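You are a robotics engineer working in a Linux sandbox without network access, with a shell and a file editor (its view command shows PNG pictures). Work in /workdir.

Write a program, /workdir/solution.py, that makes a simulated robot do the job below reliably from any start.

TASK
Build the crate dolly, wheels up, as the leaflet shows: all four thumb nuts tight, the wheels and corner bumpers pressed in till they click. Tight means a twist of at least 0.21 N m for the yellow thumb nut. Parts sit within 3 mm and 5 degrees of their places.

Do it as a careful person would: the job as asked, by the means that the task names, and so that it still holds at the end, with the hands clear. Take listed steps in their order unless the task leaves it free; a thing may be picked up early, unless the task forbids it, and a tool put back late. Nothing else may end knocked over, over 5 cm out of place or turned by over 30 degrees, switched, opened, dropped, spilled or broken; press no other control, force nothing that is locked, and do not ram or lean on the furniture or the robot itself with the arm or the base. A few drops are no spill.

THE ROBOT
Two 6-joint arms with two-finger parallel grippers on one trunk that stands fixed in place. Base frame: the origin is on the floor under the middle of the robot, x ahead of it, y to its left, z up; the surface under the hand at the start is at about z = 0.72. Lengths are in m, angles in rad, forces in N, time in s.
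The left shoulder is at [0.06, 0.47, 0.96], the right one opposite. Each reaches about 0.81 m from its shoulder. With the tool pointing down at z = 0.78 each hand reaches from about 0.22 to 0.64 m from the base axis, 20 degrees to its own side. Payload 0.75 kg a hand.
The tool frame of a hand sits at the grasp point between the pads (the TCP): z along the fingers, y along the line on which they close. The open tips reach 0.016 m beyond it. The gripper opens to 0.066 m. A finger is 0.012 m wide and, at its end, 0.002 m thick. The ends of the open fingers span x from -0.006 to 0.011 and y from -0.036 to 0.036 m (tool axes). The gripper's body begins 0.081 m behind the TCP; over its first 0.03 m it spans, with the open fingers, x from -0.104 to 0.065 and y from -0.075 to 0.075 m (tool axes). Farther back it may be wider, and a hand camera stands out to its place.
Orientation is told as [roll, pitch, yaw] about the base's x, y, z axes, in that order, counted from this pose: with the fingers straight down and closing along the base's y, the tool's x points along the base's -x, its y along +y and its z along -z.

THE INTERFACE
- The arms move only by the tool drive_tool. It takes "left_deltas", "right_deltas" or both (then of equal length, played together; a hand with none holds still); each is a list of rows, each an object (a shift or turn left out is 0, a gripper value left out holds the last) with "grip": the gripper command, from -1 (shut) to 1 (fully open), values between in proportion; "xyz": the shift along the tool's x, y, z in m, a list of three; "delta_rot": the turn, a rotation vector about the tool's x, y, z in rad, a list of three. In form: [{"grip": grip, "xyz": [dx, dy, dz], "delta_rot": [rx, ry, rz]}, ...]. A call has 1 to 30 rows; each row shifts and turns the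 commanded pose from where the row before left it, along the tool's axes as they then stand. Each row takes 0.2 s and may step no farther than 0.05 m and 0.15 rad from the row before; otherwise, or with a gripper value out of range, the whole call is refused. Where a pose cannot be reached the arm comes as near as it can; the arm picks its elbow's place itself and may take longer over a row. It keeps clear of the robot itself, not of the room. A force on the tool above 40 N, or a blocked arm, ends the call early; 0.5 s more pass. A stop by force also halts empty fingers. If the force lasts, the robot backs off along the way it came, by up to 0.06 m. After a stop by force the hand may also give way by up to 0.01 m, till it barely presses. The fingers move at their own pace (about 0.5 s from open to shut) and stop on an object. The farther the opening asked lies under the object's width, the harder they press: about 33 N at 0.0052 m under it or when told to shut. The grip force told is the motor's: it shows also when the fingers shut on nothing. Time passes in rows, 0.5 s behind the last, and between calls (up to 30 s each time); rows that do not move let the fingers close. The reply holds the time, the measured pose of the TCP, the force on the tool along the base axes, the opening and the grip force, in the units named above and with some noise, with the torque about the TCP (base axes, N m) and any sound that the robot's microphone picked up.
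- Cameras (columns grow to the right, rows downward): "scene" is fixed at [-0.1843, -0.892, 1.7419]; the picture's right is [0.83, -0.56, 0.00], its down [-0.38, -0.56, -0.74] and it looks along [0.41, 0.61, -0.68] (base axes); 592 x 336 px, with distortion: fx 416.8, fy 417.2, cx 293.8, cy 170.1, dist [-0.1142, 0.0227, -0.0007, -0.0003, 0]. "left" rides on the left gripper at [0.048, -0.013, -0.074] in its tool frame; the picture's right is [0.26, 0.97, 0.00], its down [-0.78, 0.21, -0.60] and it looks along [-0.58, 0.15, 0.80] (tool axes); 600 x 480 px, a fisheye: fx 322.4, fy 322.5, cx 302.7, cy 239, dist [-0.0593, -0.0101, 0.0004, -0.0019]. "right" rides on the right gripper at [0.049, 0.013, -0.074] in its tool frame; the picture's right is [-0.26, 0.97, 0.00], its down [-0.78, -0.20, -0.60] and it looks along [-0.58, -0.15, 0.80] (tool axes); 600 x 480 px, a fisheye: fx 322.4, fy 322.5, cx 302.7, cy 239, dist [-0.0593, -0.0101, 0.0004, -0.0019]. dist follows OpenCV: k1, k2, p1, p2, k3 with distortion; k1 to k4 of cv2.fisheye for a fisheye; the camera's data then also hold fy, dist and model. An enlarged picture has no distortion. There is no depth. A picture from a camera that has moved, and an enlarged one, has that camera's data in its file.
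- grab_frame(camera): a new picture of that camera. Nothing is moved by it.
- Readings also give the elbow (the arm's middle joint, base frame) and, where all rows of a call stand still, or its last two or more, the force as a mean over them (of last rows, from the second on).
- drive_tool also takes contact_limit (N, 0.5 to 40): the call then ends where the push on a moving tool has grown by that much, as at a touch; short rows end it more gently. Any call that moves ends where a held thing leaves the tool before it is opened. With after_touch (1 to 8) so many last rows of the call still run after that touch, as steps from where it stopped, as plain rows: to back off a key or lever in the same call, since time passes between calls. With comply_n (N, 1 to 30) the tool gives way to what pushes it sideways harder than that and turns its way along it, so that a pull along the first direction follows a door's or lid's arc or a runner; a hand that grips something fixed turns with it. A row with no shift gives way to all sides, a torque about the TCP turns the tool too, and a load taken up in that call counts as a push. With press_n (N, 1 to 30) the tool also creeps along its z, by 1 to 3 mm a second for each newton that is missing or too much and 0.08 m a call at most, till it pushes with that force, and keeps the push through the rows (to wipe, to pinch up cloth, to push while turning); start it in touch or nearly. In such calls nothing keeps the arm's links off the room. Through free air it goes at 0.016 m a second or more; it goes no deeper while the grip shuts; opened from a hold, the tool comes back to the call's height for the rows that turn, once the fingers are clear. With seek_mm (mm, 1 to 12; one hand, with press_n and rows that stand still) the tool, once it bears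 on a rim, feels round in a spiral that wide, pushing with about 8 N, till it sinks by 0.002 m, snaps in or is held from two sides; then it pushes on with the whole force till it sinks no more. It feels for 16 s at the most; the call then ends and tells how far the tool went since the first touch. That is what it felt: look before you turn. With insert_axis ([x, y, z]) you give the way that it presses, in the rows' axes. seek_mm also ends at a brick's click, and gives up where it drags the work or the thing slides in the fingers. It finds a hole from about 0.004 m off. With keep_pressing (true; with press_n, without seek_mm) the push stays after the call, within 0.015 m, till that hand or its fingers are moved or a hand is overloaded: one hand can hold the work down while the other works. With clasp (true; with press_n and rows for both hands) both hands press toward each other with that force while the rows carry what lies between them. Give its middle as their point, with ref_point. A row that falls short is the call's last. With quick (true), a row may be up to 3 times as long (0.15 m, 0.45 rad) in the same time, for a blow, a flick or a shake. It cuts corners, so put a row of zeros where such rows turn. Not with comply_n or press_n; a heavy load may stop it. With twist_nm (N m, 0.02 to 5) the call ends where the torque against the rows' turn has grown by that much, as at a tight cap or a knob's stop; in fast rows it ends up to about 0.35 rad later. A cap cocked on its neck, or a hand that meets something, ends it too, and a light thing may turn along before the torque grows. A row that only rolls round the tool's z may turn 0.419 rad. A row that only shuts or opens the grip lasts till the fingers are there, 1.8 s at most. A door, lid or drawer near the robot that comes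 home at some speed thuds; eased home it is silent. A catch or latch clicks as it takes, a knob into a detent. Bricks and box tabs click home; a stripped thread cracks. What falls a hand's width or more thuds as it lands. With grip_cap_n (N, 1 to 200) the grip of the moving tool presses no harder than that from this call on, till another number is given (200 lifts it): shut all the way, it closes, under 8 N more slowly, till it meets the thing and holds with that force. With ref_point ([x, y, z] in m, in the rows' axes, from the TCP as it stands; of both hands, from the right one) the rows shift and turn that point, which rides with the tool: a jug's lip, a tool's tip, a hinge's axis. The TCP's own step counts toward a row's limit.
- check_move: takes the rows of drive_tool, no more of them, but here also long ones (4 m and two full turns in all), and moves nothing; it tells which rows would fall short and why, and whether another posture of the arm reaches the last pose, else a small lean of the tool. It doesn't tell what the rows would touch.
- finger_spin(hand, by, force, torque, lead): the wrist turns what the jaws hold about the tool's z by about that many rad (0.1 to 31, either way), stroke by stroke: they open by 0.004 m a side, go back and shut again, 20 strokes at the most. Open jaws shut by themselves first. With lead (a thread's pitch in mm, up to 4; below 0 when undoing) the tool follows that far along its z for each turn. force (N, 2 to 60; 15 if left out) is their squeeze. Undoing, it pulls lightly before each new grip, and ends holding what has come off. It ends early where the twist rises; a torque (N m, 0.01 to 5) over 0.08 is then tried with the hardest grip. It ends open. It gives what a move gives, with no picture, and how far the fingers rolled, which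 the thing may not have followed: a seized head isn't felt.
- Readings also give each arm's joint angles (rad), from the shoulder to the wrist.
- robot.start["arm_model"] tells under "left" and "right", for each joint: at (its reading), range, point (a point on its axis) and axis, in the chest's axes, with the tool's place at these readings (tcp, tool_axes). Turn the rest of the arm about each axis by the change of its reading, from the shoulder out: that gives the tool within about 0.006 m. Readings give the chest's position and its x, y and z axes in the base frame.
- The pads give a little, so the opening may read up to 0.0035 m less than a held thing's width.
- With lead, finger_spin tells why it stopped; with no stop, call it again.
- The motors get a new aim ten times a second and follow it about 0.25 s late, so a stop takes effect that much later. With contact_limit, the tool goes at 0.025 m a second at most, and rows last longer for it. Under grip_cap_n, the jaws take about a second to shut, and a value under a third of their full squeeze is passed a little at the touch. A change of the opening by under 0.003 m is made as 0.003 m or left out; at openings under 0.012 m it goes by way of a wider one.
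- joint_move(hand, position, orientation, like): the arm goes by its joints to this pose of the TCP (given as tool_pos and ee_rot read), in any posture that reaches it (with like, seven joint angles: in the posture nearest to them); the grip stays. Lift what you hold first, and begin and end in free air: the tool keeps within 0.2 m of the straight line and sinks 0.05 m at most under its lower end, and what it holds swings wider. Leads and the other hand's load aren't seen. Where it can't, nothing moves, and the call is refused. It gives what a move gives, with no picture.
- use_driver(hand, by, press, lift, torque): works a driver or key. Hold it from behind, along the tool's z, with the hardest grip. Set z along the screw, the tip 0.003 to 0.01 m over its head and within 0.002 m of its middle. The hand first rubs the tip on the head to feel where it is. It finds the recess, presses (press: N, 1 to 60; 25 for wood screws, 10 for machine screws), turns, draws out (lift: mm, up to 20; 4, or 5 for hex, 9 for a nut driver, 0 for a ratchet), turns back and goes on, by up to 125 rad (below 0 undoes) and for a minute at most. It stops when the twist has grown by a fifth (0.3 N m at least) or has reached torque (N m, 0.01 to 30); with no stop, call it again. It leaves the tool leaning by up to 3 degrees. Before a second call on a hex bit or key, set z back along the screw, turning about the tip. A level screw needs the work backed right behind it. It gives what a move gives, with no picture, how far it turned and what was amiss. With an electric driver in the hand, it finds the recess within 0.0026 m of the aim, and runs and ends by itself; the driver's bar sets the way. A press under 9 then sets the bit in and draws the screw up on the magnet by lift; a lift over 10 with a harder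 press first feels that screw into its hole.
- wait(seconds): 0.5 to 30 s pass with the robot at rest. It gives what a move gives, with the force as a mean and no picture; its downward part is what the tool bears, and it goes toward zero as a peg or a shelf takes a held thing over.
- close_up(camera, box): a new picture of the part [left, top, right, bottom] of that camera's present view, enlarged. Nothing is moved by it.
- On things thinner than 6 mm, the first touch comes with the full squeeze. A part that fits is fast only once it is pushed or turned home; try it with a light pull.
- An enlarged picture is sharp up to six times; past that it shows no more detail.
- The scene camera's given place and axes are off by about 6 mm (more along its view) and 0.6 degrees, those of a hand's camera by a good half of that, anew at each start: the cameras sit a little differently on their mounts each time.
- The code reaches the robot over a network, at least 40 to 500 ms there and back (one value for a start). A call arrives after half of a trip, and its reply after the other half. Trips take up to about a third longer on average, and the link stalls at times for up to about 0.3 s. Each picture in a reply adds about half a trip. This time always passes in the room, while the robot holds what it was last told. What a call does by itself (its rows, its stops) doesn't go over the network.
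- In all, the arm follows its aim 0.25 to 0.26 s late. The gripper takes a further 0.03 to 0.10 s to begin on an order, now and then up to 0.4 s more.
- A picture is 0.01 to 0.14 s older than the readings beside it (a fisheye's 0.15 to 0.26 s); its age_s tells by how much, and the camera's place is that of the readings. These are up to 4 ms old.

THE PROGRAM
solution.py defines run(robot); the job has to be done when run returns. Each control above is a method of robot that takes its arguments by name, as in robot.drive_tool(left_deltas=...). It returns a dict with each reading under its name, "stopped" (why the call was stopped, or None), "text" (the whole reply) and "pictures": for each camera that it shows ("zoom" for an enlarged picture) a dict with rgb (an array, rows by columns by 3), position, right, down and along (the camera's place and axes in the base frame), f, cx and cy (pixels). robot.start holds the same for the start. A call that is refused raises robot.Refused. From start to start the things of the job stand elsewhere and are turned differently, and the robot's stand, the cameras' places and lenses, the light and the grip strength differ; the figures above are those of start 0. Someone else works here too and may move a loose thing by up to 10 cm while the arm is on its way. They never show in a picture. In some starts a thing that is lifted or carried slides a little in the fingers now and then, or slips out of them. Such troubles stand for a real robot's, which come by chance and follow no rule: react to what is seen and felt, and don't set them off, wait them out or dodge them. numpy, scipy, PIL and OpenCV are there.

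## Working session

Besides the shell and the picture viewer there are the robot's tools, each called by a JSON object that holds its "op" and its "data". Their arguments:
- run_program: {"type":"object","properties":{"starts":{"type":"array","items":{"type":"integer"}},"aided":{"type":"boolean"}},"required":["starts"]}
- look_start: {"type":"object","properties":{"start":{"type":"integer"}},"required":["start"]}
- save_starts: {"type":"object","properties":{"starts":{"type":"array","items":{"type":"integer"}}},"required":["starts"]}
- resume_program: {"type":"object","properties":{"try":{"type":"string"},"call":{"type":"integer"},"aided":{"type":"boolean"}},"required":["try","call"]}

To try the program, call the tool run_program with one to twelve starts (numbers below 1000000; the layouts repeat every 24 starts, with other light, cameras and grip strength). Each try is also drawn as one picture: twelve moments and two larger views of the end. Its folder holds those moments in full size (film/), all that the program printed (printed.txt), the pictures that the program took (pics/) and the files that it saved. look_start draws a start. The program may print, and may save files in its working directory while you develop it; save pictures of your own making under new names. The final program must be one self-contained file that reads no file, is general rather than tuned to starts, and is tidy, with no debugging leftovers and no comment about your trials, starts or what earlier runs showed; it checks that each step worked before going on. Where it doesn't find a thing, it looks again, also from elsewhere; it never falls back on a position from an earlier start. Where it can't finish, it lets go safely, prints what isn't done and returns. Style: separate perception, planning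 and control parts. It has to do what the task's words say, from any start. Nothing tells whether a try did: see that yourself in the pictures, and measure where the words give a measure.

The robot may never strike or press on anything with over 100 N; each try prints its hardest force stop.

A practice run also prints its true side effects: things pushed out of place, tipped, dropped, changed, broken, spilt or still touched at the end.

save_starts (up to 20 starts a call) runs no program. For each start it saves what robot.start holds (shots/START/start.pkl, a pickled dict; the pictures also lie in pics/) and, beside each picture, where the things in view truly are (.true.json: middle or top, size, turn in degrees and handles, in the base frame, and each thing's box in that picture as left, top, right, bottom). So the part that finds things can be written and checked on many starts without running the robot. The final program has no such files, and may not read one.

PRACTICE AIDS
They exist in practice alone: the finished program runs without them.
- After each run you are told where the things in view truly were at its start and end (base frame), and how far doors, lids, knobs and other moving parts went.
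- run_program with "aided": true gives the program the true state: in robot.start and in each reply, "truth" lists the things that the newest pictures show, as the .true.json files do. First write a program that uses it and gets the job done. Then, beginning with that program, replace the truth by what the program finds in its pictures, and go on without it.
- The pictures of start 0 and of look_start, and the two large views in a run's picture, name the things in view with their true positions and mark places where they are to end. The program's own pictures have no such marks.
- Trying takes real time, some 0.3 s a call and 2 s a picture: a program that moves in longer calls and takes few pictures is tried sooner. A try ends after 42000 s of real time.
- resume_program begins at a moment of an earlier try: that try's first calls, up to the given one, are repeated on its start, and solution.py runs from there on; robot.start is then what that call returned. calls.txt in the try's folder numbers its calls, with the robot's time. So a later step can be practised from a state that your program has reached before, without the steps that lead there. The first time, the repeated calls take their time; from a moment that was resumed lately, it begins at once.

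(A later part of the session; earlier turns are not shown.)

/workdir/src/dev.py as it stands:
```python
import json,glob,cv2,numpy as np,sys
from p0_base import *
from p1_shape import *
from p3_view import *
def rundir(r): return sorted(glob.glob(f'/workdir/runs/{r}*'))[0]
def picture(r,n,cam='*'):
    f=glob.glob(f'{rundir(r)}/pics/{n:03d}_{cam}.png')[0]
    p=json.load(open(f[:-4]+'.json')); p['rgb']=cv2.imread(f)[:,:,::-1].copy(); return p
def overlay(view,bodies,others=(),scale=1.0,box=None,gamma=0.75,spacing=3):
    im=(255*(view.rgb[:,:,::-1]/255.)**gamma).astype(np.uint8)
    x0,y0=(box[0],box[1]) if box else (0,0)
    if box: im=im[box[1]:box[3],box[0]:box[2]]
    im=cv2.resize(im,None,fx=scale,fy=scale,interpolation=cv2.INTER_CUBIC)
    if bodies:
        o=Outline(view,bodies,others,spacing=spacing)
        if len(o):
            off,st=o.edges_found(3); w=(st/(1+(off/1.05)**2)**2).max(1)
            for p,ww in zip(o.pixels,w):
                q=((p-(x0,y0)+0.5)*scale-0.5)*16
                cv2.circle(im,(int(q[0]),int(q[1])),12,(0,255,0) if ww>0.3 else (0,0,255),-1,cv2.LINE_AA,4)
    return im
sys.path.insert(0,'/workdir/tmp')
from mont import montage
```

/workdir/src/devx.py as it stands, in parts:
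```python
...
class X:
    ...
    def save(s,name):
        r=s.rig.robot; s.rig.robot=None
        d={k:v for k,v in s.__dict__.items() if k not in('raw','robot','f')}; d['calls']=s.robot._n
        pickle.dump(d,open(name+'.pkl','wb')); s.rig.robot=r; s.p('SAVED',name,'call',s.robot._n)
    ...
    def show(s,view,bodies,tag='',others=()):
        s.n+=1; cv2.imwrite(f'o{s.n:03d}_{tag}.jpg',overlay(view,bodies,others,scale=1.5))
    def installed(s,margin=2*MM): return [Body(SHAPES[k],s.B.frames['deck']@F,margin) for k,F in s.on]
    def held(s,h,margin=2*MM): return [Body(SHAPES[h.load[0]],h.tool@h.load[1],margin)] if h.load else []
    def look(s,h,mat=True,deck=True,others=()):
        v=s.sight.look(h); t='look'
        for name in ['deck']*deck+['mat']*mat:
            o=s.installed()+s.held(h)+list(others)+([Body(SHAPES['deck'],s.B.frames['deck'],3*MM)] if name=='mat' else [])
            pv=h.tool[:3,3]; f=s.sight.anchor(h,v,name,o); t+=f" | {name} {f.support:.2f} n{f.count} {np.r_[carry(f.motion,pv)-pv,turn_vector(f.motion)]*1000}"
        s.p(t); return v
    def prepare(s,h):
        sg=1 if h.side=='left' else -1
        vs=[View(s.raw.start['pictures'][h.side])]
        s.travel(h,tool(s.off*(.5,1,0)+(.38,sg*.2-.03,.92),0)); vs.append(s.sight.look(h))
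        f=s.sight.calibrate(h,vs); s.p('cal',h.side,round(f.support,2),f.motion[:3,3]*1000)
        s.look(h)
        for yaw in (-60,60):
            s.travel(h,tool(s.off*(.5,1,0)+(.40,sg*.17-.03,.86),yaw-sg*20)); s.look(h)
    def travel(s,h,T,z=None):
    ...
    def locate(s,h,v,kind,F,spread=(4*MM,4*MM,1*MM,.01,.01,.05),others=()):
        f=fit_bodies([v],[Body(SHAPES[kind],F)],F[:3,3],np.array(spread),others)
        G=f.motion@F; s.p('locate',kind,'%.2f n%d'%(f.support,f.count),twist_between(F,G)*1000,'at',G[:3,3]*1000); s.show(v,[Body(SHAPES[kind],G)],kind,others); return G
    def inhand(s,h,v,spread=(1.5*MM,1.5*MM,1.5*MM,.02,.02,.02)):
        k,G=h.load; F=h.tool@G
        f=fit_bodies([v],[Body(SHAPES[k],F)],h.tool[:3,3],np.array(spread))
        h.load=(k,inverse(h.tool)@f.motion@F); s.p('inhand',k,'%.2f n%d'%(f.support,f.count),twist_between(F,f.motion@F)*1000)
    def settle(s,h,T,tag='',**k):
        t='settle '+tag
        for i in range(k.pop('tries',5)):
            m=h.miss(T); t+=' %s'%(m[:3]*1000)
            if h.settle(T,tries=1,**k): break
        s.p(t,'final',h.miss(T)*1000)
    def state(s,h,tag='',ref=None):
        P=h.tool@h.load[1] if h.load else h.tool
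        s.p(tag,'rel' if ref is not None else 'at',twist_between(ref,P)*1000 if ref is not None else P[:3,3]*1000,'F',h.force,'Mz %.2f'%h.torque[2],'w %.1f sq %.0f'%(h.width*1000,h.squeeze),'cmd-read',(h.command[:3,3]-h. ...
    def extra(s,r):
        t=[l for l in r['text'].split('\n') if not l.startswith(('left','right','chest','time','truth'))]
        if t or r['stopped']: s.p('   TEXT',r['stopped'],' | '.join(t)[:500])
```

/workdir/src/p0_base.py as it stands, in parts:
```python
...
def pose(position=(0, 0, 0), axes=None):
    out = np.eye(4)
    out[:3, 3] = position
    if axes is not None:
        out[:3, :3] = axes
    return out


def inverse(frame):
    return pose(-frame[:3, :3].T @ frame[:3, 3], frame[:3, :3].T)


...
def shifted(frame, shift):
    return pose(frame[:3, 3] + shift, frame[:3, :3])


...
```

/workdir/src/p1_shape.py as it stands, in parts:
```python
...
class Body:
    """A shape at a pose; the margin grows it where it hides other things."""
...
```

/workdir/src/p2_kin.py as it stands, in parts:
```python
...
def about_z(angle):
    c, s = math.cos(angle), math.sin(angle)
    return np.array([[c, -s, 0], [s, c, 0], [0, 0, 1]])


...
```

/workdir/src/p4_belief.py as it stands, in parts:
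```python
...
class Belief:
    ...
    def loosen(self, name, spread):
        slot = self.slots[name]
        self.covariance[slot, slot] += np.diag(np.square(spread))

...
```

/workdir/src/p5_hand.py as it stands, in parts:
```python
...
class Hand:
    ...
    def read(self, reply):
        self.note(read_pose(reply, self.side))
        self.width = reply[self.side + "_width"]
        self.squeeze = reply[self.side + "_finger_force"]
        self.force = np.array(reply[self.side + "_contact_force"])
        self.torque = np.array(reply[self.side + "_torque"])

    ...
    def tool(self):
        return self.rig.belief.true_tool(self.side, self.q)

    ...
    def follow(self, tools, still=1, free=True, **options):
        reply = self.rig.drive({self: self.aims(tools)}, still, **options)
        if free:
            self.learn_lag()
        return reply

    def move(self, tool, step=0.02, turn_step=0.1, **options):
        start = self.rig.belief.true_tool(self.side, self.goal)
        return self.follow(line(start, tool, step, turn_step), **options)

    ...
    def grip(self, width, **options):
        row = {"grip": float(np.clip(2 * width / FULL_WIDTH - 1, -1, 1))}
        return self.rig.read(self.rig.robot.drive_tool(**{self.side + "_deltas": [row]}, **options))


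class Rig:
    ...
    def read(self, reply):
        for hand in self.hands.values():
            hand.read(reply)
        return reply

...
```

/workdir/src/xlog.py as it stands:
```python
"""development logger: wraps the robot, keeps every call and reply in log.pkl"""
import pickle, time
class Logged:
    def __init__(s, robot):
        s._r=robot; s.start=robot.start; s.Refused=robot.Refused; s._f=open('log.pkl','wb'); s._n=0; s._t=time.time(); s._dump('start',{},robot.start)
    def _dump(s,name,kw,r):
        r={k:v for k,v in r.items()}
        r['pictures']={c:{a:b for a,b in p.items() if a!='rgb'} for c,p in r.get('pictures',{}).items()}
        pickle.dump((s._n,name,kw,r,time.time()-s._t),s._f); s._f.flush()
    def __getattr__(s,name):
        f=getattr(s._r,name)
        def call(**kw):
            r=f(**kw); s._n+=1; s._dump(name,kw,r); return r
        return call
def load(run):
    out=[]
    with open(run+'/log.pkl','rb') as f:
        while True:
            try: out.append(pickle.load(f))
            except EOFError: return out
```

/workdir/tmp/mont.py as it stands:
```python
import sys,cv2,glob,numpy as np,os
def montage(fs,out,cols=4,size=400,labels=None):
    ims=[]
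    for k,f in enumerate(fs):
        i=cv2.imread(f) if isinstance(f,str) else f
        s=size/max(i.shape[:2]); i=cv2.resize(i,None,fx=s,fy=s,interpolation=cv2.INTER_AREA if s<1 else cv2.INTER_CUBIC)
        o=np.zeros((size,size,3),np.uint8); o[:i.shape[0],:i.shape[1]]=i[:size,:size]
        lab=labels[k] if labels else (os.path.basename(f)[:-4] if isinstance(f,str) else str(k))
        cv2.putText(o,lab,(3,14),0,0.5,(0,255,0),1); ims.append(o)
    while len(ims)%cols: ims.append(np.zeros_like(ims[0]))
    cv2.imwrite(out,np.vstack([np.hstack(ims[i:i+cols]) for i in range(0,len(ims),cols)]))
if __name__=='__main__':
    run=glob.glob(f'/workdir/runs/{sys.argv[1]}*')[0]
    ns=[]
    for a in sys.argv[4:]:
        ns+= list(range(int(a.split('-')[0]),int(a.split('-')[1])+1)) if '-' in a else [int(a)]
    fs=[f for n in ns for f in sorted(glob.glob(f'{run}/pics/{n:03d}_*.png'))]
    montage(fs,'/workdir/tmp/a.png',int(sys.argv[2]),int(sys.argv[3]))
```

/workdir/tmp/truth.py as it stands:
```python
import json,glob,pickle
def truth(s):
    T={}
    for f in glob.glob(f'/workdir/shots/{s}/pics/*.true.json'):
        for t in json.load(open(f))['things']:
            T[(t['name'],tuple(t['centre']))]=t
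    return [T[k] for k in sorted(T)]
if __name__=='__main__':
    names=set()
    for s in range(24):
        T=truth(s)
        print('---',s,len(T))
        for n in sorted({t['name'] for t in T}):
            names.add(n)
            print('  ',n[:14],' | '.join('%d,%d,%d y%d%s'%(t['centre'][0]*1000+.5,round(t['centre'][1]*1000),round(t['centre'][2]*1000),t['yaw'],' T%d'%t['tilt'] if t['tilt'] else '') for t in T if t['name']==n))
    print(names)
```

{"op": "run_program", "data": {"starts": [0,2,9,20]}}

```text
start 0: the program ran to its end; ended at 59 s after 46 calls; force stops 0; side effects: dolly deck is still touched; dolly brace1 is still touched; picture: runs/011_start0/film.png
truly, at the start (base frame, m): dolly brace middle [0.307, 0.142, 0.74], turned -90.0 degrees; dolly brace middle [0.307, -0.202, 0.74], turned -90.0 degrees; wheel fork middle [0.415, 0.228, 0.747], turned -90.0 degrees; wheel fork middle [0.542, 0.228, 0.747], turned -90.0 degrees; wheel fork middle [0.415, -0.288, 0.747], turned -90.0 degrees; wheel fork middle [0.542, -0.288, 0.747], turned -90.0 degrees; yellow thumb nut middle [0.249, 0.135, 0.728], turned 79.0 degrees; dolly wheel middle [0.541, 0.473, 0.739], turned 72.0 degrees; corner bumper middle [0.436, 0.355, 0.736], turned -78.0 degrees; yellow thumb nut middle [0.456, 0.426, 0.728], turned 94.0 degrees; dolly wheel middle [0.61, 0.34, 0.745], turned -20.0 degrees; corner bumper middle [0.547, 0.363, 0.736], turned -90.0 degrees; yellow thumb nut middle [0.377, -0.355, 0.734], turned -90.0 degrees; dolly wheel middle [0.457, -0.358, 0.751], turned -90.0 degrees; corner bumper middle [0.395, -0.44, 0.736], turned 124.0 degrees; yellow thumb nut middle [0.295, -0.425, 0.734], turned 109.0 degrees
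truly, at the end (base frame, m): dolly brace middle [0.307, 0.142, 0.74], turned -90.0 degrees; dolly brace middle [0.415, -0.031, 0.747], turned -90.0 degrees; wheel fork middle [0.415, 0.228, 0.747], turned -90.0 degrees; wheel fork middle [0.542, 0.228, 0.747], turned -90.0 degrees; wheel fork middle [0.416, -0.288, 0.747], turned -90.0 degrees; wheel fork middle [0.543, -0.288, 0.747], turned -90.0 degrees; yellow thumb nut middle [0.249, 0.135, 0.728], turned 79.0 degrees; dolly wheel middle [0.541, 0.473, 0.739], turned 72.0 degrees; corner bumper middle [0.436, 0.355, 0.736], turned -78.0 degrees; yellow thumb nut middle [0.456, 0.426, 0.728], turned 94.0 degrees; dolly wheel middle [0.61, 0.34, 0.745], turned -20.0 degrees; corner bumper middle [0.547, 0.363, 0.736], turned -90.0 degrees; yellow thumb nut middle [0.377, -0.355, 0.734], turned -90.0 degrees; dolly wheel middle [0.457, -0.358, 0.751], turned -90.0 degrees; corner bumper middle [0.395, -0.44, 0.736], turned 124.0 degrees; yellow thumb nut middle [0.295, -0.425, 0.734], turned 109.0 degrees

start 2: the program ran to its end; ended at 53 s after 38 calls; force stops 0; side effects: dolly brace0 is still touched; picture: runs/011_start2/film.png
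truly, at the start (base frame, m): dolly brace middle [0.307, 0.142, 0.74], turned -90.0 degrees; dolly brace middle [0.307, -0.202, 0.74], turned -90.0 degrees; wheel fork middle [0.399, 0.307, 0.747], turned 176.0 degrees; wheel fork middle [0.542, 0.228, 0.747], turned -90.0 degrees; wheel fork middle [0.415, -0.288, 0.747], turned -90.0 degrees; wheel fork middle [0.542, -0.288, 0.747], turned -90.0 degrees; yellow thumb nut middle [0.471, 0.346, 0.734], turned 111.0 degrees; dolly wheel middle [0.487, 0.439, 0.739], turned -55.0 degrees; corner bumper middle [0.295, 0.389, 0.736], turned 38.0 degrees; yellow thumb nut middle [0.452, 0.28, 0.734], turned -9.0 degrees; dolly wheel middle [0.547, 0.298, 0.751], turned -90.0 degrees; corner bumper middle [0.547, 0.363, 0.736], turned -90.0 degrees; yellow thumb nut middle [0.377, -0.355, 0.734], turned -90.0 degrees; dolly wheel middle [0.457, -0.358, 0.751], turned -90.0 degrees; corner bumper middle [0.457, -0.485, 0.73], turned -59.0 degrees; yellow thumb nut middle [0.377, -0.42, 0.734], turned -90.0 degrees
truly, at the end (base frame, m): dolly brace middle [0.418, -0.035, 0.772], turned -90.0 degrees; dolly brace middle [0.307, -0.202, 0.74], turned -90.0 degrees; wheel fork middle [0.399, 0.307, 0.747], turned 176.0 degrees; wheel fork middle [0.543, 0.228, 0.747], turned -90.0 degrees; wheel fork middle [0.416, -0.288, 0.747], turned -90.0 degrees; wheel fork middle [0.543, -0.288, 0.747], turned -90.0 degrees; yellow thumb nut middle [0.471, 0.346, 0.734], turned 111.0 degrees; dolly wheel middle [0.487, 0.439, 0.739], turned -55.0 degrees; corner bumper middle [0.295, 0.389, 0.736], turned 38.0 degrees; yellow thumb nut middle [0.452, 0.28, 0.734], turned -10.0 degrees; dolly wheel middle [0.547, 0.298, 0.751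], turned -90.0 degrees; corner bumper middle [0.547, 0.363, 0.736], turned -90.0 degrees; yellow thumb nut middle [0.377, -0.355, 0.734], turned -90.0 degrees; dolly wheel middle [0.457, -0.358, 0.751], turned -90.0 degrees; corner bumper middle [0.457, -0.485, 0.73], turned -59.0 degrees; yellow thumb nut middle [0.377, -0.42, 0.734], turned -90.0 degrees

start 9: the program ran to its end; ended at 67 s after 47 calls; force stops 0; side effects: dolly deck is still touched; dolly brace1 is still touched; picture: runs/011_start9/film.png
truly, at the start (base frame, m): dolly brace middle [0.307, 0.142, 0.74], turned -90.0 degrees; dolly brace middle [0.307, -0.202, 0.74], turned -90.0 degrees; wheel fork middle [0.416, 0.228, 0.747], turned -90.0 degrees; wheel fork middle [0.543, 0.228, 0.747], turned -90.0 degrees; wheel fork middle [0.439, -0.271, 0.747], turned 84.0 degrees; wheel fork middle [0.557, -0.275, 0.747], turned 77.0 degrees; yellow thumb nut middle [0.368, 0.352, 0.734], turned -64.0 degrees; dolly wheel middle [0.403, 0.434, 0.739], turned 92.0 degrees; corner bumper middle [0.251, 0.202, 0.73], turned 154.0 degrees; yellow thumb nut middle [0.273, 0.431, 0.728], turned -73.0 degrees; dolly wheel middle [0.504, 0.29, 0.745], turned 20.0 degrees; corner bumper middle [0.524, 0.368, 0.736], turned 135.0 degrees; yellow thumb nut middle [0.373, -0.336, 0.734], turned 96.0 degrees; dolly wheel middle [0.457, -0.358, 0.751], turned -90.0 degrees; corner bumper middle [0.323, -0.482, 0.73], turned 171.0 degrees; yellow thumb nut middle [0.584, -0.412, 0.734], turned -97.0 degrees
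truly, at the end (base frame, m): dolly brace middle [0.307, 0.142, 0.74], turned -90.0 degrees; dolly brace middle [0.415, -0.031, 0.747], turned -90.0 degrees; wheel fork middle [0.416, 0.228, 0.747], turned -90.0 degrees; wheel fork middle [0.543, 0.228, 0.747], turned -90.0 degrees; wheel fork middle [0.439, -0.271, 0.747], turned 84.0 degrees; wheel fork middle [0.557, -0.275, 0.747], turned 77.0 degrees; yellow thumb nut middle [0.368, 0.352, 0.734], turned -64.0 degrees; dolly wheel middle [0.403, 0.434, 0.739], turned 92.0 degrees; corner bumper middle [0.251, 0.202, 0.73], turned 154.0 degrees; yellow thumb nut middle [0.273, 0.431, 0.728], turned -73.0 degrees; dolly wheel middle [0.504, 0.29, 0.745], turned 21.0 degrees; corner bumper middle [0.524, 0.368, 0.736], turned 135.0 degrees; yellow thumb nut middle [0.373, -0.336, 0.734], turned 96.0 degrees; dolly wheel middle [0.457, -0.358, 0.751], turned -90.0 degrees; corner bumper middle [0.323, -0.482, 0.73], turned 171.0 degrees; yellow thumb nut middle [0.584, -0.412, 0.734], turned -97.0 degrees

start 20: the program ran to its end; ended at 62 s after 48 calls; force stops 0; side effects: dolly deck is still touched; dolly brace0 is still touched; picture: runs/011_start20/film.png
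truly, at the start (base frame, m): dolly brace middle [0.307, 0.192, 0.74], turned -90.0 degrees; dolly brace middle [0.307, -0.152, 0.74], turned -90.0 degrees; wheel fork middle [0.319, 0.442, 0.747], turned -123.0 degrees; wheel fork middle [0.543, 0.278, 0.747], turned -90.0 degrees; wheel fork middle [0.415, -0.238, 0.747], turned -90.0 degrees; wheel fork middle [0.542, -0.238, 0.747], turned -90.0 degrees; yellow thumb nut middle [0.245, 0.257, 0.728], turned 1.0 degrees; dolly wheel middle [0.407, 0.449, 0.739], turned 78.0 degrees; corner bumper middle [0.465, 0.43, 0.736], turned 96.0 degrees; yellow thumb nut middle [0.389, 0.527, 0.728], turned 21.0 degrees; dolly wheel middle [0.603, 0.341, 0.745], turned -82.0 degrees; corner bumper middle [0.524, 0.383, 0.736], turned 87.0 degrees; yellow thumb nut middle [0.377, -0.305, 0.734], turned -90.0 degrees; dolly wheel middle [0.648, -0.306, 0.739], turned -89.0 degrees; corner bumper middle [0.542, -0.393, 0.736], turned 113.0 degrees; yellow thumb nut middle [0.473, -0.408, 0.731], turned 129.0 degrees
truly, at the end (base frame, m): dolly brace middle [0.415, 0.021, 0.747], turned -90.0 degrees; dolly brace middle [0.307, -0.152, 0.74], turned -90.0 degrees; wheel fork middle [0.319, 0.442, 0.747], turned -123.0 degrees; wheel fork middle [0.543, 0.278, 0.747], turned -90.0 degrees; wheel fork middle [0.415, -0.238, 0.747], turned -90.0 degrees; wheel fork middle [0.542, -0.238, 0.747], turned -90.0 degrees; yellow thumb nut middle [0.245, 0.257, 0.728], turned 1.0 degrees; dolly wheel middle [0.407, 0.449, 0.739], turned 78.0 degrees; corner bumper middle [0.465, 0.43, 0.736], turned 96.0 degrees; yellow thumb nut middle [0.389, 0.527, 0.728], turned 21.0 degrees; dolly wheel middle [0.603, 0.341, 0.745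], turned -82.0 degrees; corner bumper middle [0.524, 0.383, 0.736], turned 87.0 degrees; yellow thumb nut middle [0.377, -0.305, 0.734], turned -90.0 degrees; dolly wheel middle [0.648, -0.306, 0.739], turned -89.0 degrees; corner bumper middle [0.542, -0.393, 0.736], turned 113.0 degrees; yellow thumb nut middle [0.473, -0.408, 0.731], turned 128.0 degrees
```

```bash
cd /workdir && cat runs/011_start0/x.txt; echo; tail -n 14 runs/011_start2/x.txt; echo; tail -n 22 runs/011_start9/x.txt | cut -c1-170;  echo; tail -n 22 runs/011_start20/x.txt| cut -c1-170; python3 - <<'EOF'
import sys,glob; sys.path.insert(0,'tmp')
from mont import montage
montage(sorted(glob.glob('runs/011_start0/o*.jpg'))[1:5]+sorted(glob.glob('runs/011_start2/o*.jpg'))[3:5],'tmp/a.png',3,640)
EOF
```

```text
1 travel miss [-0.9  3.1 -2.4 19.  12.   0.1] stretch 0.307 
2 travel miss [-1.4  0.4 -8.2 -4.  12.  -7. ] stretch 0.431 
3 cal right 0.89 [ 4.5  1.6 -1.1]
4 look | deck 0.63 n367 [ -0.8  -0.1  -0.2  -4.6 -10.7  26.2] | mat 0.77 n130 [-1.2 -0.2 -0.  -0.5  0.2 -0.6]
5 travel miss [-2.   0.4 -2.9  2.   8.2 -0.6] stretch 0.446 
6 look | deck 0.64 n452 [ 0.6  1.8 -0.4  3.  -1.4 -1. ] | mat 0.78 n155 [-0.2  0.   0.1 -1.3  0.  -0.6]
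7 travel miss [-2.4 -2.2 -2.1 -8.2 13.4  7.4] stretch 0.446 
8 look | deck 0.63 n870 [ 0.1 -0.3 -0.4 -3.6 -0.1  0.8] | mat 0.82 n128 [-0.2  0.1  0.1 -0.8  0.2  0.8]
8 SAVED prep call 8
9 travel miss [-2.3 -1.8 -0.8 -3.1  5.9 -3.4] stretch 0.353 
10 look | deck 0.67 n424 [-1.   0.4  0.3 -0.8  1.8 -0. ] | mat 0.80 n169 [ 0.8  0.1 -0.4  0.2 -0.1  1.1]
10 locate brace 0.91 n259 [-1.5  1.4 -0.1  2.7  0.3 -0.9] at [ 305.5 -200.6  735.9]
15 settle  [-1.9  0.2 -0.6] [-1.4  0.6  0.1] [0.8 0.6 0.4] [-0.4  0.4  0.4] final [-0.4  0.4  0.4  0.1  2.6  1.1]
16 look | deck 0.75 n235 [-1.2  0.3 -0.   1.1  0.3  0.4] | mat 0.76 n120 [ 0.7  0.2 -0.6  1.  -1.   0.8]
16 locate brace 0.88 n280 [-0.7 -0.9  0.5 -0.6  0.   0.6] at [ 304.8 -201.4  736.4]
19 settle  [ 0.2 -0.5 -0.5] [ 0.6 -0.1  0.7] [-0.1  0.2  0. ] final [-0.1  0.2  0.  -0.8 -2.8 11.2]
20 gripped at [ 305.4 -221.7  753.1] F [ 1.  -0.5 -2.3] Mz -0.01 w 39.5 sq 33 cmd-read [1.8 4.1 7.1]
21 look | deck 0.69 n166 [-0.2  0.2 -0.   0.6 -0.1 -0.2] | mat 0.81 n66 [ 0.5  0.1 -0.4  0.4 -0.8  0.4]
21 inhand brace 0.85 n258 [ 0.7 -0.4  0.2 -2.  -2.1 -0.5]
22 lifted at [ 302.4 -204.1  795.8] F [ 0.7 -0.4 -9.6] Mz -0.06 w 39.5 sq 33 cmd-read [ 2.9  6.3 10. ]
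23 look | deck 0.58 n233 [ 0.5 -0.6  0.3 -1.7  0.  -0.9] | mat 0.77 n122 [-0.5 -0.1  0.3 -0.4  0.7  0.8]
23 inhand brace 0.83 n256 [ 0.1  0.1 -0.1  0.2 -7.3 -1.5]
24 travel miss [  3.1   2.2   3.5   9.8 -16.6  -4.5] stretch 0.548 
25 look | deck 0.67 n656 [ 2.3  0.6  3.9  1.8 -2.5 -1. ] | mat 0.67 n81 [-0.   0.   0.1 -1.3  1.4 -0.3]
25 inhand brace 0.85 n262 [-0.1 -0.1  0.1 -0.6  2.6  0.9]
31 settle  [ 0.8 -0.8 -0.8] [-0.8 -1.5  0.4] [-1.2  0.2 -0.4] [ 0.1  1.3 -0.6] [-0.8 -0.4  0.6] final [ 0.2 -0.5  0.5 -3.3 -0.1 -2.4]
32 look | deck 0.67 n678 [ 0.1  0.   0.1  0.4  0.6 -0.2] | mat 0.61 n70 [-0.  -0.   0.  -0.6  0.5 -0.1]
32 inhand brace 0.85 n261 [ 0.   0.   0.  -0.9 -0.9 -0.2]
34 settle  [ 1.  -0.7 -0.6] [ 1.   0.7 -0.2] [ 0.1 -0.4 -0.3] final [ 0.1 -0.4 -0.3 -0.3  0.5 -0.6]
34 SAVED over call 34
35 down 26 rel [ 0.8 -0.5 25.8  0.3 -0.5  0.5] F [-0.8 -1.3 -0.3] Mz -0.02 w 39.5 sq 33 cmd-read [-1.3  1.   1.5]
36 down 24 rel [ 0.5 -0.5 24.7  0.3  1.5  0.5] F [-6.2 -6.1  2.6] Mz 0.02 w 39.5 sq 33 cmd-read [-1.1  0.9  0.5]
37 down 22 rel [ 0.7 -0.5 22.6  0.3 -0.5  0.4] F [-0.9 -1.3  0.5] Mz 0.02 w 39.5 sq 33 cmd-read [-1.3  0.9  0.6]
38 down 19 rel [ 0.4 -0.2 20.2  2.2 -0.5  0.3] F [1.3 2.  0.4] Mz -0.03 w 39.5 sq 33 cmd-read [-1.   0.6  0. ]
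39 down 16 rel [ 0.5  0.  17.5  2.2 -0.5  0.2] F [ 1.3 -0.1  1.1] Mz -0.01 w 39.5 sq 33 cmd-read [-1.1  0.4 -0.2]
40 down 13 rel [ 0.7 -0.  14.5  2.2 -0.6  0.1] F [0.8 1.4 0.9] Mz 0.00 w 39.5 sq 33 cmd-read [-1.3  0.4 -0.2]
41 down 10 rel [-0.2 -0.3 10.7  0.2  3.4  0.1] F [-4.  -3.7  1.5] Mz -0.02 w 39.5 sq 33 cmd-read [-0.5  0.8  0.6]
42 down 7 rel [-0.  -0.3  7.   0.1  3.4 -0. ] F [-2.9 -2.1  1.5] Mz 0.00 w 39.5 sq 33 cmd-read [-0.6  0.8  1.2]
43 down 4 rel [-0.  -0.3  5.3  0.1  3.4 -0.1] F [-1.9 -1.6  1.4] Mz -0.03 w 39.5 sq 33 cmd-read [-0.6  0.8 -0.1]
44 down 1 rel [ 0.1 -0.4  1.8  0.1  3.4 -0.2] F [-3.1 -1.9  2.1] Mz 0.00 w 39.5 sq 33 cmd-read [-0.7  0.9  0.4]
45 down -2 rel [ 0.1 -0.2  0.5  0.1  3.4 -1.2] F [-8.9 -9.8  3.7] Mz -0.02 w 39.5 sq 33 cmd-read [-0.6  0.8 -1.2]
46 look | deck 0.63 n678 [-0.5  0.4  0.1  0.6 -0.4 -0.2] | mat 0.34 n57 [ 0.1 -0.2 -0.1 -0.5  0.  -0.2]
46 inhand brace 0.86 n257 [-0.  -1.4  0.   2.1  4.8  0.3]
46 end rel [-0.7 -1.6  0.4  3.4  9.2 -0.8] F [-8.9 -9.8  3.7] Mz -0.02 w 39.5 sq 33 cmd-read [ 0.7  0.5 -1.1]
46 SAVED down call 46

23 inhand brace 0.82 n256 [-0.2  0.3  0.4  2.5  1.2 -1.6]
24 settle  [-0.3  0.  -0.5] final [-0.3  0.  -0.5 -5.9  1.7 -4.6]
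25 look | deck 0.55 n475 [ 0.1  0.5  0.4  1.9  4.1 -0.5] | mat 0.46 n69 [ 0.1 -0.1 -0.2  0.7 -0.3  0.1]
25 inhand brace 0.85 n254 [ 0.   0.   0.1  1.1 -0.9  0.3]
33 settle  [-1.2  0.4 -1.2] [0.7 0.6 0.6] [0.7 0.7 0.3] [0.1 0.1 0.2] [ 0.2 -0.7  1.5] [-0.5  0.2 -1.2] [ 0.4 -0.7  1.3] [-0.8  1.  -1.3] final [-0.1 -0.1  1.7  3.5  1.   2.4]
33 SAVED over call 33
34 down 26 rel [ 1.6 -0.6 30.1 -5.  -7.1  6.6] F [ 2.5 -3.1  0.7] Mz 0.02 w 39.5 sq 27 cmd-read [-1.9 -0.1 -2.7]
35 down 24 rel [ 1.7 -0.7 28.  -6.9 -8.   6.8] F [ 0.5 -1.8  1.3] Mz 0.01 w 39.5 sq 27 cmd-read [-2.1  0.  -4.5]
36 down 22 rel [ 1.6 -0.5 26.3 -0.6 -6.8  6.5] F [-10.2  16.6   3.9] Mz -0.03 w 39.5 sq 27 cmd-read [-2.7  0.9 -6.1]
37 down 19 rel [ 1.6 -0.5 26.3 -0.6 -6.8  6.5] F [-7.5 13.4  6.1] Mz 0.00 w 39.5 sq 27 cmd-read [-2.7  0.9 -9.1]
38 look | deck 0.58 n491 [ 0.3  0.8  0.3  2.   6.8 -0.9] | mat 0.43 n65 [ 0.9  0.3 -0.3  0.8 -1.4 -0.5]
38 inhand brace 0.82 n258 [-0.  -0.1  0.   3.   1.7 -0.2]
38 end rel [ 2.3 -1.  26.3 -0.6 -8.3  7.3] F [-7.5 13.4  6.1] Mz 0.00 w 39.5 sq 27 cmd-read [-3.6  0.6 -9.3]
38 SAVED down call 38

26 look | deck 0.68 n668 [ 2.7  0.2  2.5 -0.3 -1.2  0.1] | mat 0.67 n73 [-0.1 -0.   0.2 -0.4  1.1  0.1]
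26 inhand brace 0.87 n251 [-0.1 -0.1  0.2 -0.8  0.8  0.6]
30 settle  [0.7 0.5 2.6] [0.1 0.8 1.3] [-0.   0.5  0.8] [-0.2  0.2  0.1] final [-0.2  0.2  0.1 -1.2 -1.3 -1.7]
31 look | deck 0.67 n683 [ 0.1 -0.  -0.  -0.2  0.5 -0.5] | mat 0.68 n68 [-0.  -0.   0.  -0.3  0.3 -0. ]
31 inhand brace 0.87 n250 [ 0.   0.1  0.  -0.8 -2.4 -0.1]
35 settle  [ 0.4 -0.3 -1.3] [-1.7 -1.4 -1.4] [-1.4 -1.7 -1.1] [-0.1 -0.6 -0.8] [ 0.1 -0.4 -0.4] final [ 0.1 -0.4 -0.4 -1.5  0.6 -2. ]
35 SAVED over call 35
36 down 26 rel [-0.2 -0.8 26.2  0.5 -1.5 -3. ] F [1.6 1.6 1. ] Mz 0.00 w 39.5 sq 33 cmd-read [-2.5  1.3 -1.7]
37 down 24 rel [-0.  -0.2 24.6  1.4 -3.5 -3. ] F [0.2 0.2 1.2] Mz 0.03 w 39.5 sq 33 cmd-read [-2.8  0.7 -2.1]
38 down 22 rel [-0.1 -0.4 21.9  0.4 -3.5 -3.1] F [0.6 0.5 1.5] Mz -0.01 w 39.5 sq 32 cmd-read [-2.7  0.9 -1.4]
39 down 19 rel [-0.3 -0.3 18.9  1.4 -4.6 -1.1] F [2.  2.1 1.4] Mz 0.00 w 39.5 sq 33 cmd-read [-2.5  0.8 -1.4]
40 down 16 rel [-0.3 -0.3 16.1  1.3 -4.6 -1.2] F [-3.9 -3.9  1.1] Mz 0.04 w 39.5 sq 33 cmd-read [-2.5  0.8 -1.6]
41 down 13 rel [-0.4 -0.4 13.5  0.3 -4.6 -1.2] F [-1.7 -2.7  1.7] Mz 0.03 w 39.5 sq 33 cmd-read [-2.4  0.9 -2. ]
42 down 10 rel [-0.4 -0.3 11.2  0.3 -4.6 -1.3] F [-1.6 -1.6  1.2] Mz 0.07 w 39.5 sq 33 cmd-read [-2.4  0.8 -2.7]
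43 down 7 rel [-0.5 -0.1  8.4  0.3 -3.6 -1.3] F [-1.4 -2.3  1.7] Mz 0.07 w 39.5 sq 33 cmd-read [-2.3  0.6 -2.9]
44 down 4 rel [-0.5 -0.5  4.8  1.2 -4.6 -1.4] F [2.1 2.2 0.8] Mz 0.03 w 39.5 sq 33 cmd-read [-2.3  1.  -2.2]
45 down 1 rel [-0.2 -0.4  0.9  0.2 -4.6 -1.4] F [-2.2 -1.7  1.8] Mz -0.02 w 39.5 sq 33 cmd-read [-2.7  1.  -1.4]
46 down -2 rel [-0.5 -0.2  0.4  1.2 -4.6 -1.4] F [-2.5 -4.4  6.8] Mz 0.06 w 39.5 sq 33 cmd-read [-2.2  0.9 -3.6]
47 look | deck 0.63 n677 [-0.3  0.3  0.3 -0.3 -0.9 -0.7] | mat 0.46 n53 [-0.   0.   0.   0.1 -0.1  0.1]
47 inhand brace 0.86 n250 [ 0.  -0.  -0.1  0.6 -1.4  0.3]
47 end rel [-0.7 -0.1  0.1  1.4 -5.7 -1. ] F [-2.5 -4.4  6.8] Mz 0.06 w 39.5 sq 33 cmd-read [-1.7  0.5 -3.7]
47 SAVED down call 47

30 look | deck 0.46 n714 [  2.7   0.6   0.6  -3.6 -10.6   1.8] | mat 0.29 n81 [-0.   0.   0.2 -0.7  1.  -0.3]
30 inhand brace 0.81 n256 [-0.2  0.2  0.2  0.7 -2.4 -1.9]
34 settle  [-1.3 -0.6  0.1] [-0.9  1.3  0.1] [-1.   1.3 -0.2] [-0.3  0.5  0.4] final [-0.3  0.5  0.4  2.3 -1.8  0.2]
35 look | deck 0.54 n618 [-0.1  0.3  0.  -0.2 -1.8 -1.7] | mat 0.30 n74 [-0.   0.   0.1 -0.1  0.7 -0.1]
35 inhand brace 0.82 n252 [ 0.   0.   0.   0.3 -1.   0.1]
36 settle  [ 0.5  0.4 -0.7] [ 0.3 -0.2 -0.3] final [ 0.3 -0.2 -0.3 -0.2 -2.3 -1.9]
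36 SAVED over call 36
37 down 26 rel [ 0.7 -0.9 27.6 -1.9 -7.1 -3.9] F [-7.4 10.7  4.4] Mz 0.00 w 39.6 sq 33 cmd-read [-3.1  0.9 -5.5]
38 down 24 rel [ 0.7 -1.  27.6  0.1 -7.1 -4.1] F [-8.1 11.   4.2] Mz -0.01 w 39.6 sq 33 cmd-read [-3.3  0.9 -7.6]
39 down 22 rel [ 0.8 -1.  27.6  0.1 -7.1 -4.1] F [-7.8 11.4  8.5] Mz -0.04 w 39.6 sq 33 cmd-read [-3.5  0.9 -9.6]
40 down 19 rel [  1.6  -1.5  22.4   0.1 -10.6  -6.6] F [-3.5  5.   3.7] Mz -0.06 w 39.6 sq 33 cmd-read [-4.1  1.4 -7.4]
41 down 16 rel [ 1.5 -1.2 20.6  0.1 -9.8 -6.3] F [-0.8  2.8  5.6] Mz -0.04 w 39.6 sq 33 cmd-read [-4.2  1.1 -8.6]
42 down 13 rel [  2.   -0.3  15.4  -1.4 -11.3   1.5] F [-0.7  2.5  4.5] Mz 0.11 w 39.6 sq 33 cmd-read [-4.5  0.2 -6.4]
43 down 10 rel [  2.   -0.4  12.4   0.6 -10.4   1.6] F [-4.7  6.2  3.4] Mz 0.08 w 39.6 sq 33 cmd-read [-4.6  0.4 -6.4]
44 down 7 rel [ 1.9  0.1  9.1  2.5 -8.7 -0.2] F [-2.2  2.8  2.9] Mz 0.05 w 39.6 sq 33 cmd-read [-4.6 -0.1 -6.1]
45 down 4 rel [ 1.9  0.1  5.8  3.4 -9.  -1.9] F [-0.7  3.2  3.1] Mz 0.09 w 39.6 sq 33 cmd-read [-4.7 -0.1 -5.9]
46 down 1 rel [  1.8   0.6   3.    2.5 -10.3  -1.4] F [ 3.8 -3.3  6.1] Mz 0.05 w 39.6 sq 33 cmd-read [-4.6 -0.7 -6. ]
47 down -2 rel [  2.    0.5   3.    2.5 -10.4  -1.4] F [ 1.4 -1.5  9.5] Mz -0.02 w 39.6 sq 33 cmd-read [-4.7 -0.8 -8.8]
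48 look | deck 0.57 n695 [ 2.   0.4  1.7 -0.3  2.2 -2.7] | mat 0.48 n55 [-0.   0.1 -0.1  0.7  0.4  0.1]
48 inhand brace 0.85 n254 [ 0.   1.2  0.3 -9.3  3.3  0.5]
48 end rel [-0.8  1.4  1.8 -7.3 -8.3  1.9] F [ 1.4 -1.5  9.5] Mz -0.02 w 39.6 sq 33 cmd-read [-3.8 -0.9 -8.9]
48 SAVED down call 48
```

View /workdir/tmp/a.png

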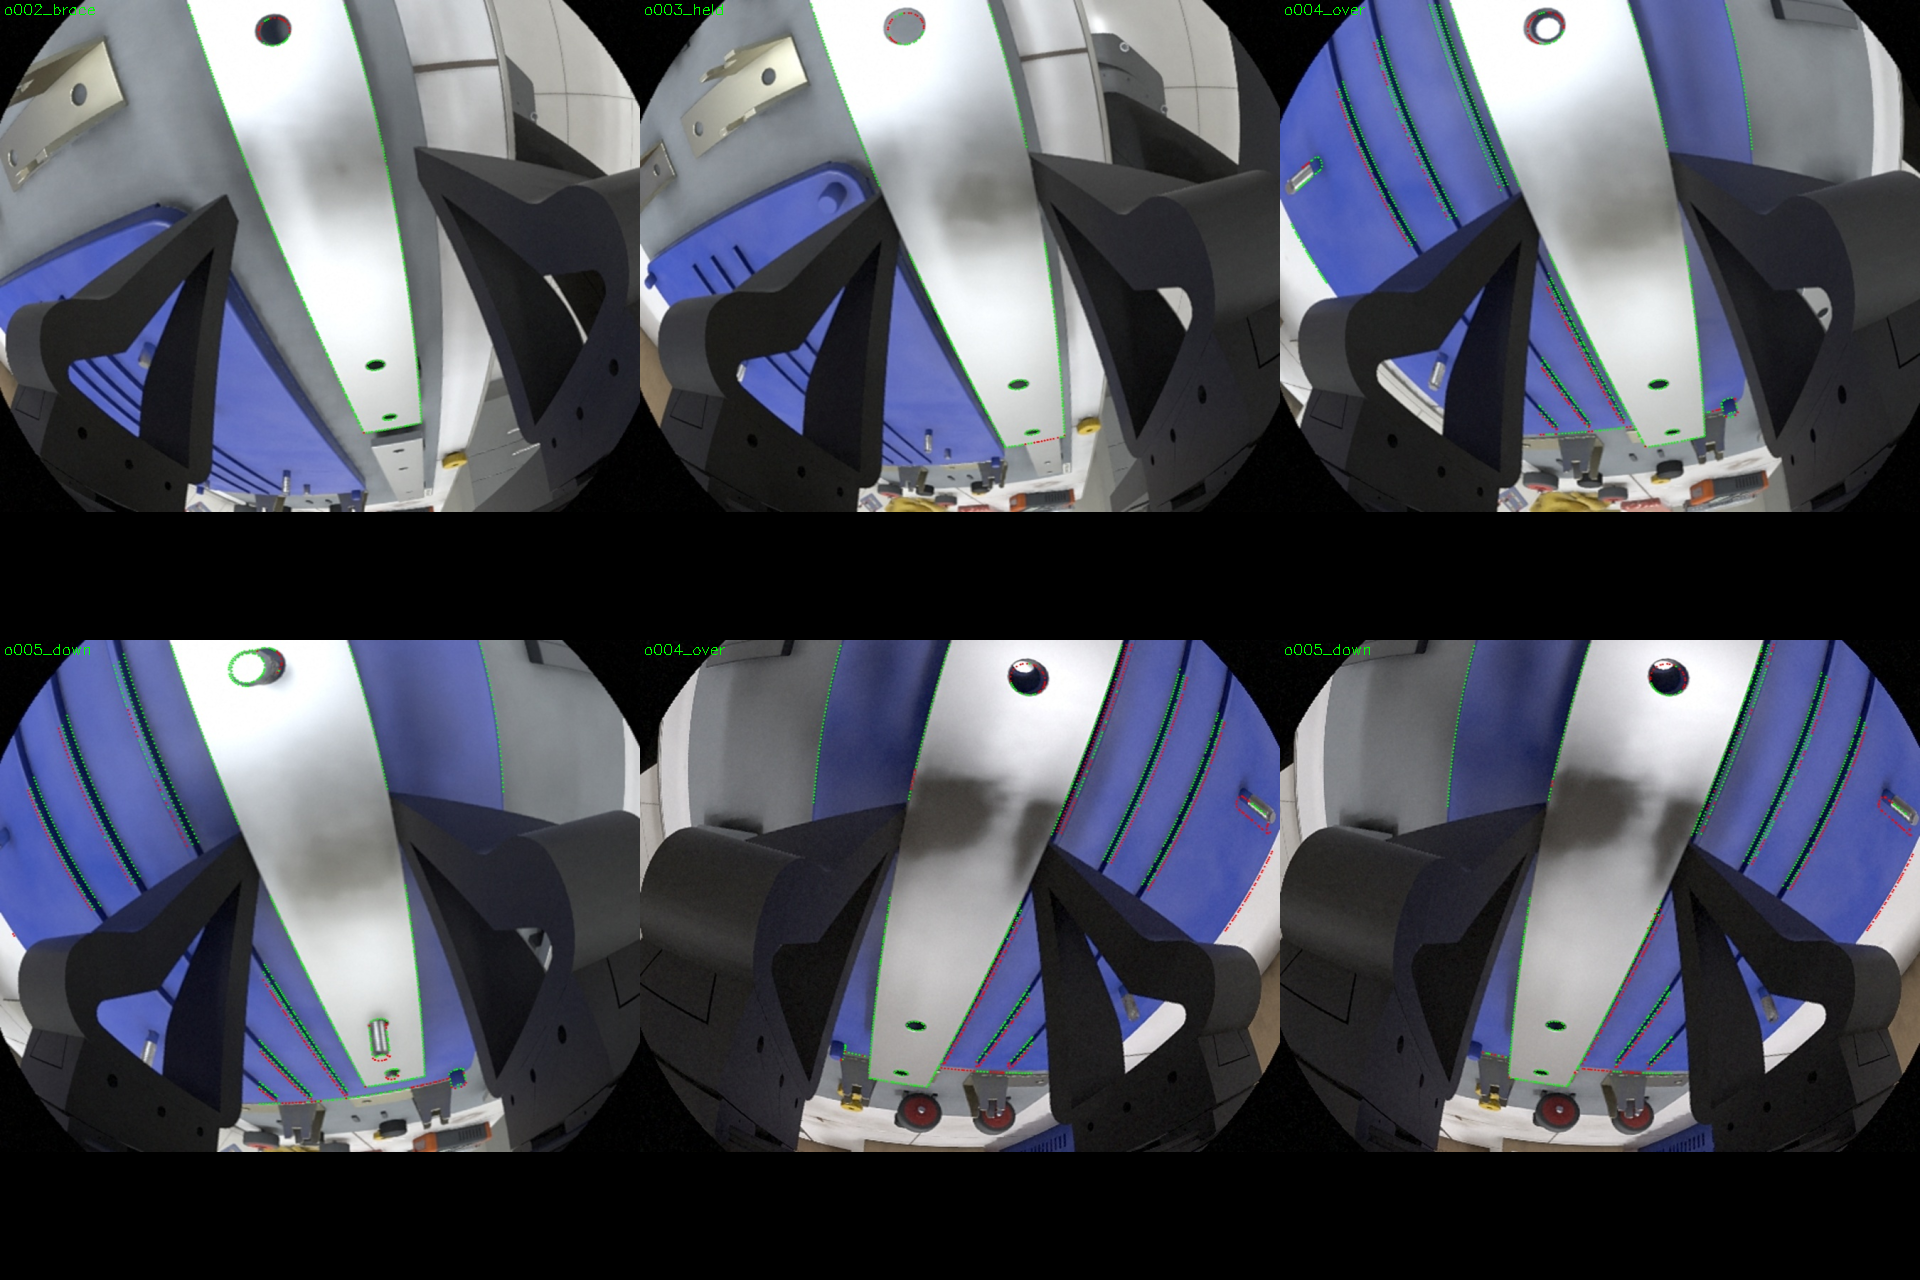

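```bash
cd /workdir && cat >> src/devx.py <<'EOF'
    def truth(s,kind,near):
        sys.path.insert(0,'/workdir/tmp'); from truth import truth
        t=min([t for t in truth(s.st) if kind in t['name']],key=lambda t:np.linalg.norm(np.array(t['centre'][:2])-near))
        c=np.array(t['centre']); R=about_z((t['yaw']+180)*DEG)
        if kind=='fork': return pose(c+R[:,1]*.0285-EZ*.021,R)
        if kind=='nut': return pose(c-EZ*.008)
        if kind=='bumper': return pose(c-EZ*.0105)
        if kind=='brace': return pose(c-EZ*.004)
        if kind=='wheel': return pose(c,about_z(90*DEG)@Z_TO_X) if t['size'][2]>.045 else pose(c)
    def pick(s,h,kind,F,G,opening,high=.05):
        s.travel(h,shifted(F@G,EZ*high),z=.85); v=s.look(h); F=s.locate(h,v,kind,F,(4*MM,4*MM,1*MM,.01,.01,.05 if kind in('fork','brace','wheel') else 1e-3))
        h.grip(opening)
        h.move(shifted(F@G,EZ*.022),step=.01); s.settle(h,shifted(F@G,EZ*.022),within=1*MM); v=s.look(h); F=s.locate(h,v,kind,F,(1.5*MM,1.5*MM,MM,.005,.005,.01 if kind in('fork','brace','wheel') else 1e-3))
        h.move(F@G,step=.004); s.settle(h,F@G,within=1*MM)
        h.grip(0); s.state(h,'gripped'); h.load=(kind,inverse(h.tool)@F)
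        h.move(shifted(h.tool,EZ*.06),step=.008); s.state(h,'lifted')
        v=s.look(h); s.inhand(h,v); s.show(v,s.held(h,-.3*MM),'held')
    def goal(s,h,S,z,d=(0,0)): return s.B.frames['deck']@pose((*d,z))@S@inverse(h.load[1])
    def over(s,h,S,z):
        s.travel(h,s.goal(h,S,z+.015),z=.85); s.B.covariance+=np.diag(np.r_[np.tile([0]*12+[.003]*6,2),[0]*12])**2; v=s.look(h); s.inhand(h,v)
        h.move(s.goal(h,S,z+.003),step=.005); s.settle(h,s.goal(h,S,z+.003),within=1.5*MM); v=s.look(h); s.inhand(h,v,(.5*MM,)*3+(.01,)*3); s.show(v,s.held(h,-.3*MM)+[Body(SHAPES['deck'],s.B.frames['deck'])],'over',s.installed(0))
        s.settle(h,s.goal(h,S,z+.002),within=.6*MM,turn_within=.008,weights=(1,1,.3),tries=6)
    def down(s,h,S,zs,stop=.009,tag='down'):
        for z in zs:
            r=h.move(s.goal(h,S,z*MM),step=.002,free=False); s.state(h,tag+' %.0f'%z,s.B.frames['deck']@S); s.extra(r)
            if r['stopped'] or (inverse(s.B.frames['deck'])@h.tool@h.load[1])[2,3]-S[2,3]>z*MM+stop: break
    def release(s,h,S,opening):
        k=h.load[0]; h.follow([h.tool],free=False); h.grip(opening); h.load=None; s.on.append((k,S))
        h.move(shifted(h.tool,EZ*.04),step=.005); s.B.loosen('deck',[MM,MM,0,0,0,.005]); s.check(h,k,S)
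    def check(s,h,k,S,dz=2*MM):
        v=s.look(h); F=s.B.frames['deck']@S; G=s.locate(h,v,k,F,(MM,MM,dz,.01,.01,.01),others=[Body(SHAPES[a],s.B.frames['deck']@b,0) for a,b in s.on if b is not S]); return G
def grasp(yaw,tip,pitch=0):
    G=tool((0,0,0),yaw,pitch); G[:3,3]=np.array(tip)-G[:3,0]*TIP_MIDDLE-G[:3,2]*TIP; return G
EOF
cat > solution.py <<'EOF'
import sys; sys.path.insert(0,'/workdir/src')
from devx import *
def run(robot):
    x=X(robot); h=x.R; o=x.L; sg=-1
    x.travel(o,tool((.3,-sg*.45,.95),0))
    x.prepare(h)
    x.pick(h,'brace',x.truth('brace',(.3,-.2)),grasp(90,(0,-.025,.001)),.056)
    S=pose((-ROW,0,0)); x.over(h,S,.026); x.down(h,S,(22,16,10,4,-3)); x.release(h,S,.052)
    x.save('brace')
    x.pick(h,'fork',x.truth('fork',(.41,-.29)),grasp(-90,(0,-.003,.02)),.05)
    S=pose((-ROW,-PIN,.008),about_z(math.pi)); x.over(h,S,.018); x.down(h,S,(14,9,4,-3)); x.release(h,S,.045)
    x.save('fork')
    x.pick(h,'nut',x.truth('nut',(.38,-.35)),grasp(45,(0,0,.003)),.046)
    S=pose((-ROW,-STUD,.011)); x.over(h,S,.015); x.save('nut')
    x.down(h,S,(14,12,10,8,6,4,2,0),stop=.006)
    v=x.look(h); x.inhand(h,v); x.show(v,x.held(h,-.3*MM),'on'); x.state(h,'on',x.B.frames['deck']@S)
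    kw={0:dict(lead=1.25),2:dict(lead=2.5,torque=.3),9:dict(),11:dict(lead=2,torque=.3,force=25)}[x.st]
    for k in range(3):
        r=x.rig.read(x.robot.finger_spin(hand=h.side,by=12.56,**kw)); x.extra(r); x.state(h,'spun t=%.0f'%r['time'],x.B.frames['deck']@S)
        x.B.loosen('deck',[MM,MM,0,0,0,.01]); ld=h.load; h.load=None; v=x.look(h); x.locate(h,v,'nut',h.tool@ld[1],(MM,MM,3*MM,.01,.01,.001)); h.load=ld
    x.save('spun')
EOF
python3 tmp/truth.py | awk '/^--- (0|2|9|11|17) /{p=1;print;next} /^---/{p=0} p' | cut -c1-150
```

```text
--- 0 16
   corner bumper 395,-440,736 y124 | 436,355,736 y-78 | 547,363,736 y-90
   dolly brace 307,-202,740 y-90 | 307,142,740 y-90
   dolly wheel 457,-358,751 y-90 | 541,473,739 y72 T90 | 610,340,745 y-20 T90
   wheel fork 415,-288,747 y-90 | 415,228,747 y-90 | 542,-288,747 y-90 | 542,228,747 y-90
   yellow thumb n 249,135,728 y79 | 295,-425,734 y109 | 377,-355,734 y-90 | 456,426,728 y94
--- 2 16
   corner bumper 295,389,736 y38 | 457,-485,730 y-59 | 547,363,736 y-90
   dolly brace 307,-202,740 y-90 | 307,142,740 y-90
   dolly wheel 457,-358,751 y-90 | 487,439,739 y-55 T90 | 547,298,751 y-90
   wheel fork 399,307,747 y176 | 415,-288,747 y-90 | 542,-288,747 y-90 | 542,228,747 y-90
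   yellow thumb n 377,-420,734 y-90 | 377,-355,734 y-90 | 452,280,734 y-9 | 471,346,734 y111
--- 9 16
   corner bumper 251,202,730 y154 | 323,-482,730 y171 | 524,368,736 y135
   dolly brace 307,-202,740 y-90 | 307,142,740 y-90
   dolly wheel 403,434,739 y92 T90 | 457,-358,751 y-90 | 504,290,745 y20 T90
   wheel fork 416,228,747 y-90 | 439,-271,747 y84 | 543,228,747 y-90 | 557,-275,747 y77
   yellow thumb n 273,431,728 y-73 | 368,352,734 y-64 | 373,-336,734 y96 | 584,-412,734 y-97
--- 11 16
   corner bumper 414,-436,736 y-15 | 460,404,734 y79 T11 | 568,362,736 y-150
   dolly brace 307,-202,740 y-90 | 307,142,740 y-90
   dolly wheel 405,299,745 y-161 T90 | 457,-358,751 y-90 | 547,298,751 y-90
   wheel fork 410,-306,747 y92 | 415,228,747 y-90 | 542,-288,747 y-90 | 542,228,747 y-90
   yellow thumb n 292,359,734 y-82 | 319,437,728 y-122 | 377,-355,734 y-90 | 603,-428,734 y-15
--- 17 16
   corner bumper 267,415,730 y19 | 368,-482,730 y103 | 592,311,736 y3
   dolly brace 307,-202,740 y-90 | 307,142,740 y-90
   dolly wheel 464,435,739 y-12 T90 | 509,290,745 y-29 T90 | 626,-360,741 y0 T126
   wheel fork 393,327,747 y-75 | 415,-288,747 y-90 | 543,228,747 y-90 | 600,-276,747 y-82
   yellow thumb n 248,139,728 y165 | 290,-432,734 y77 | 330,429,728 y175 | 377,-355,734 y-90
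```

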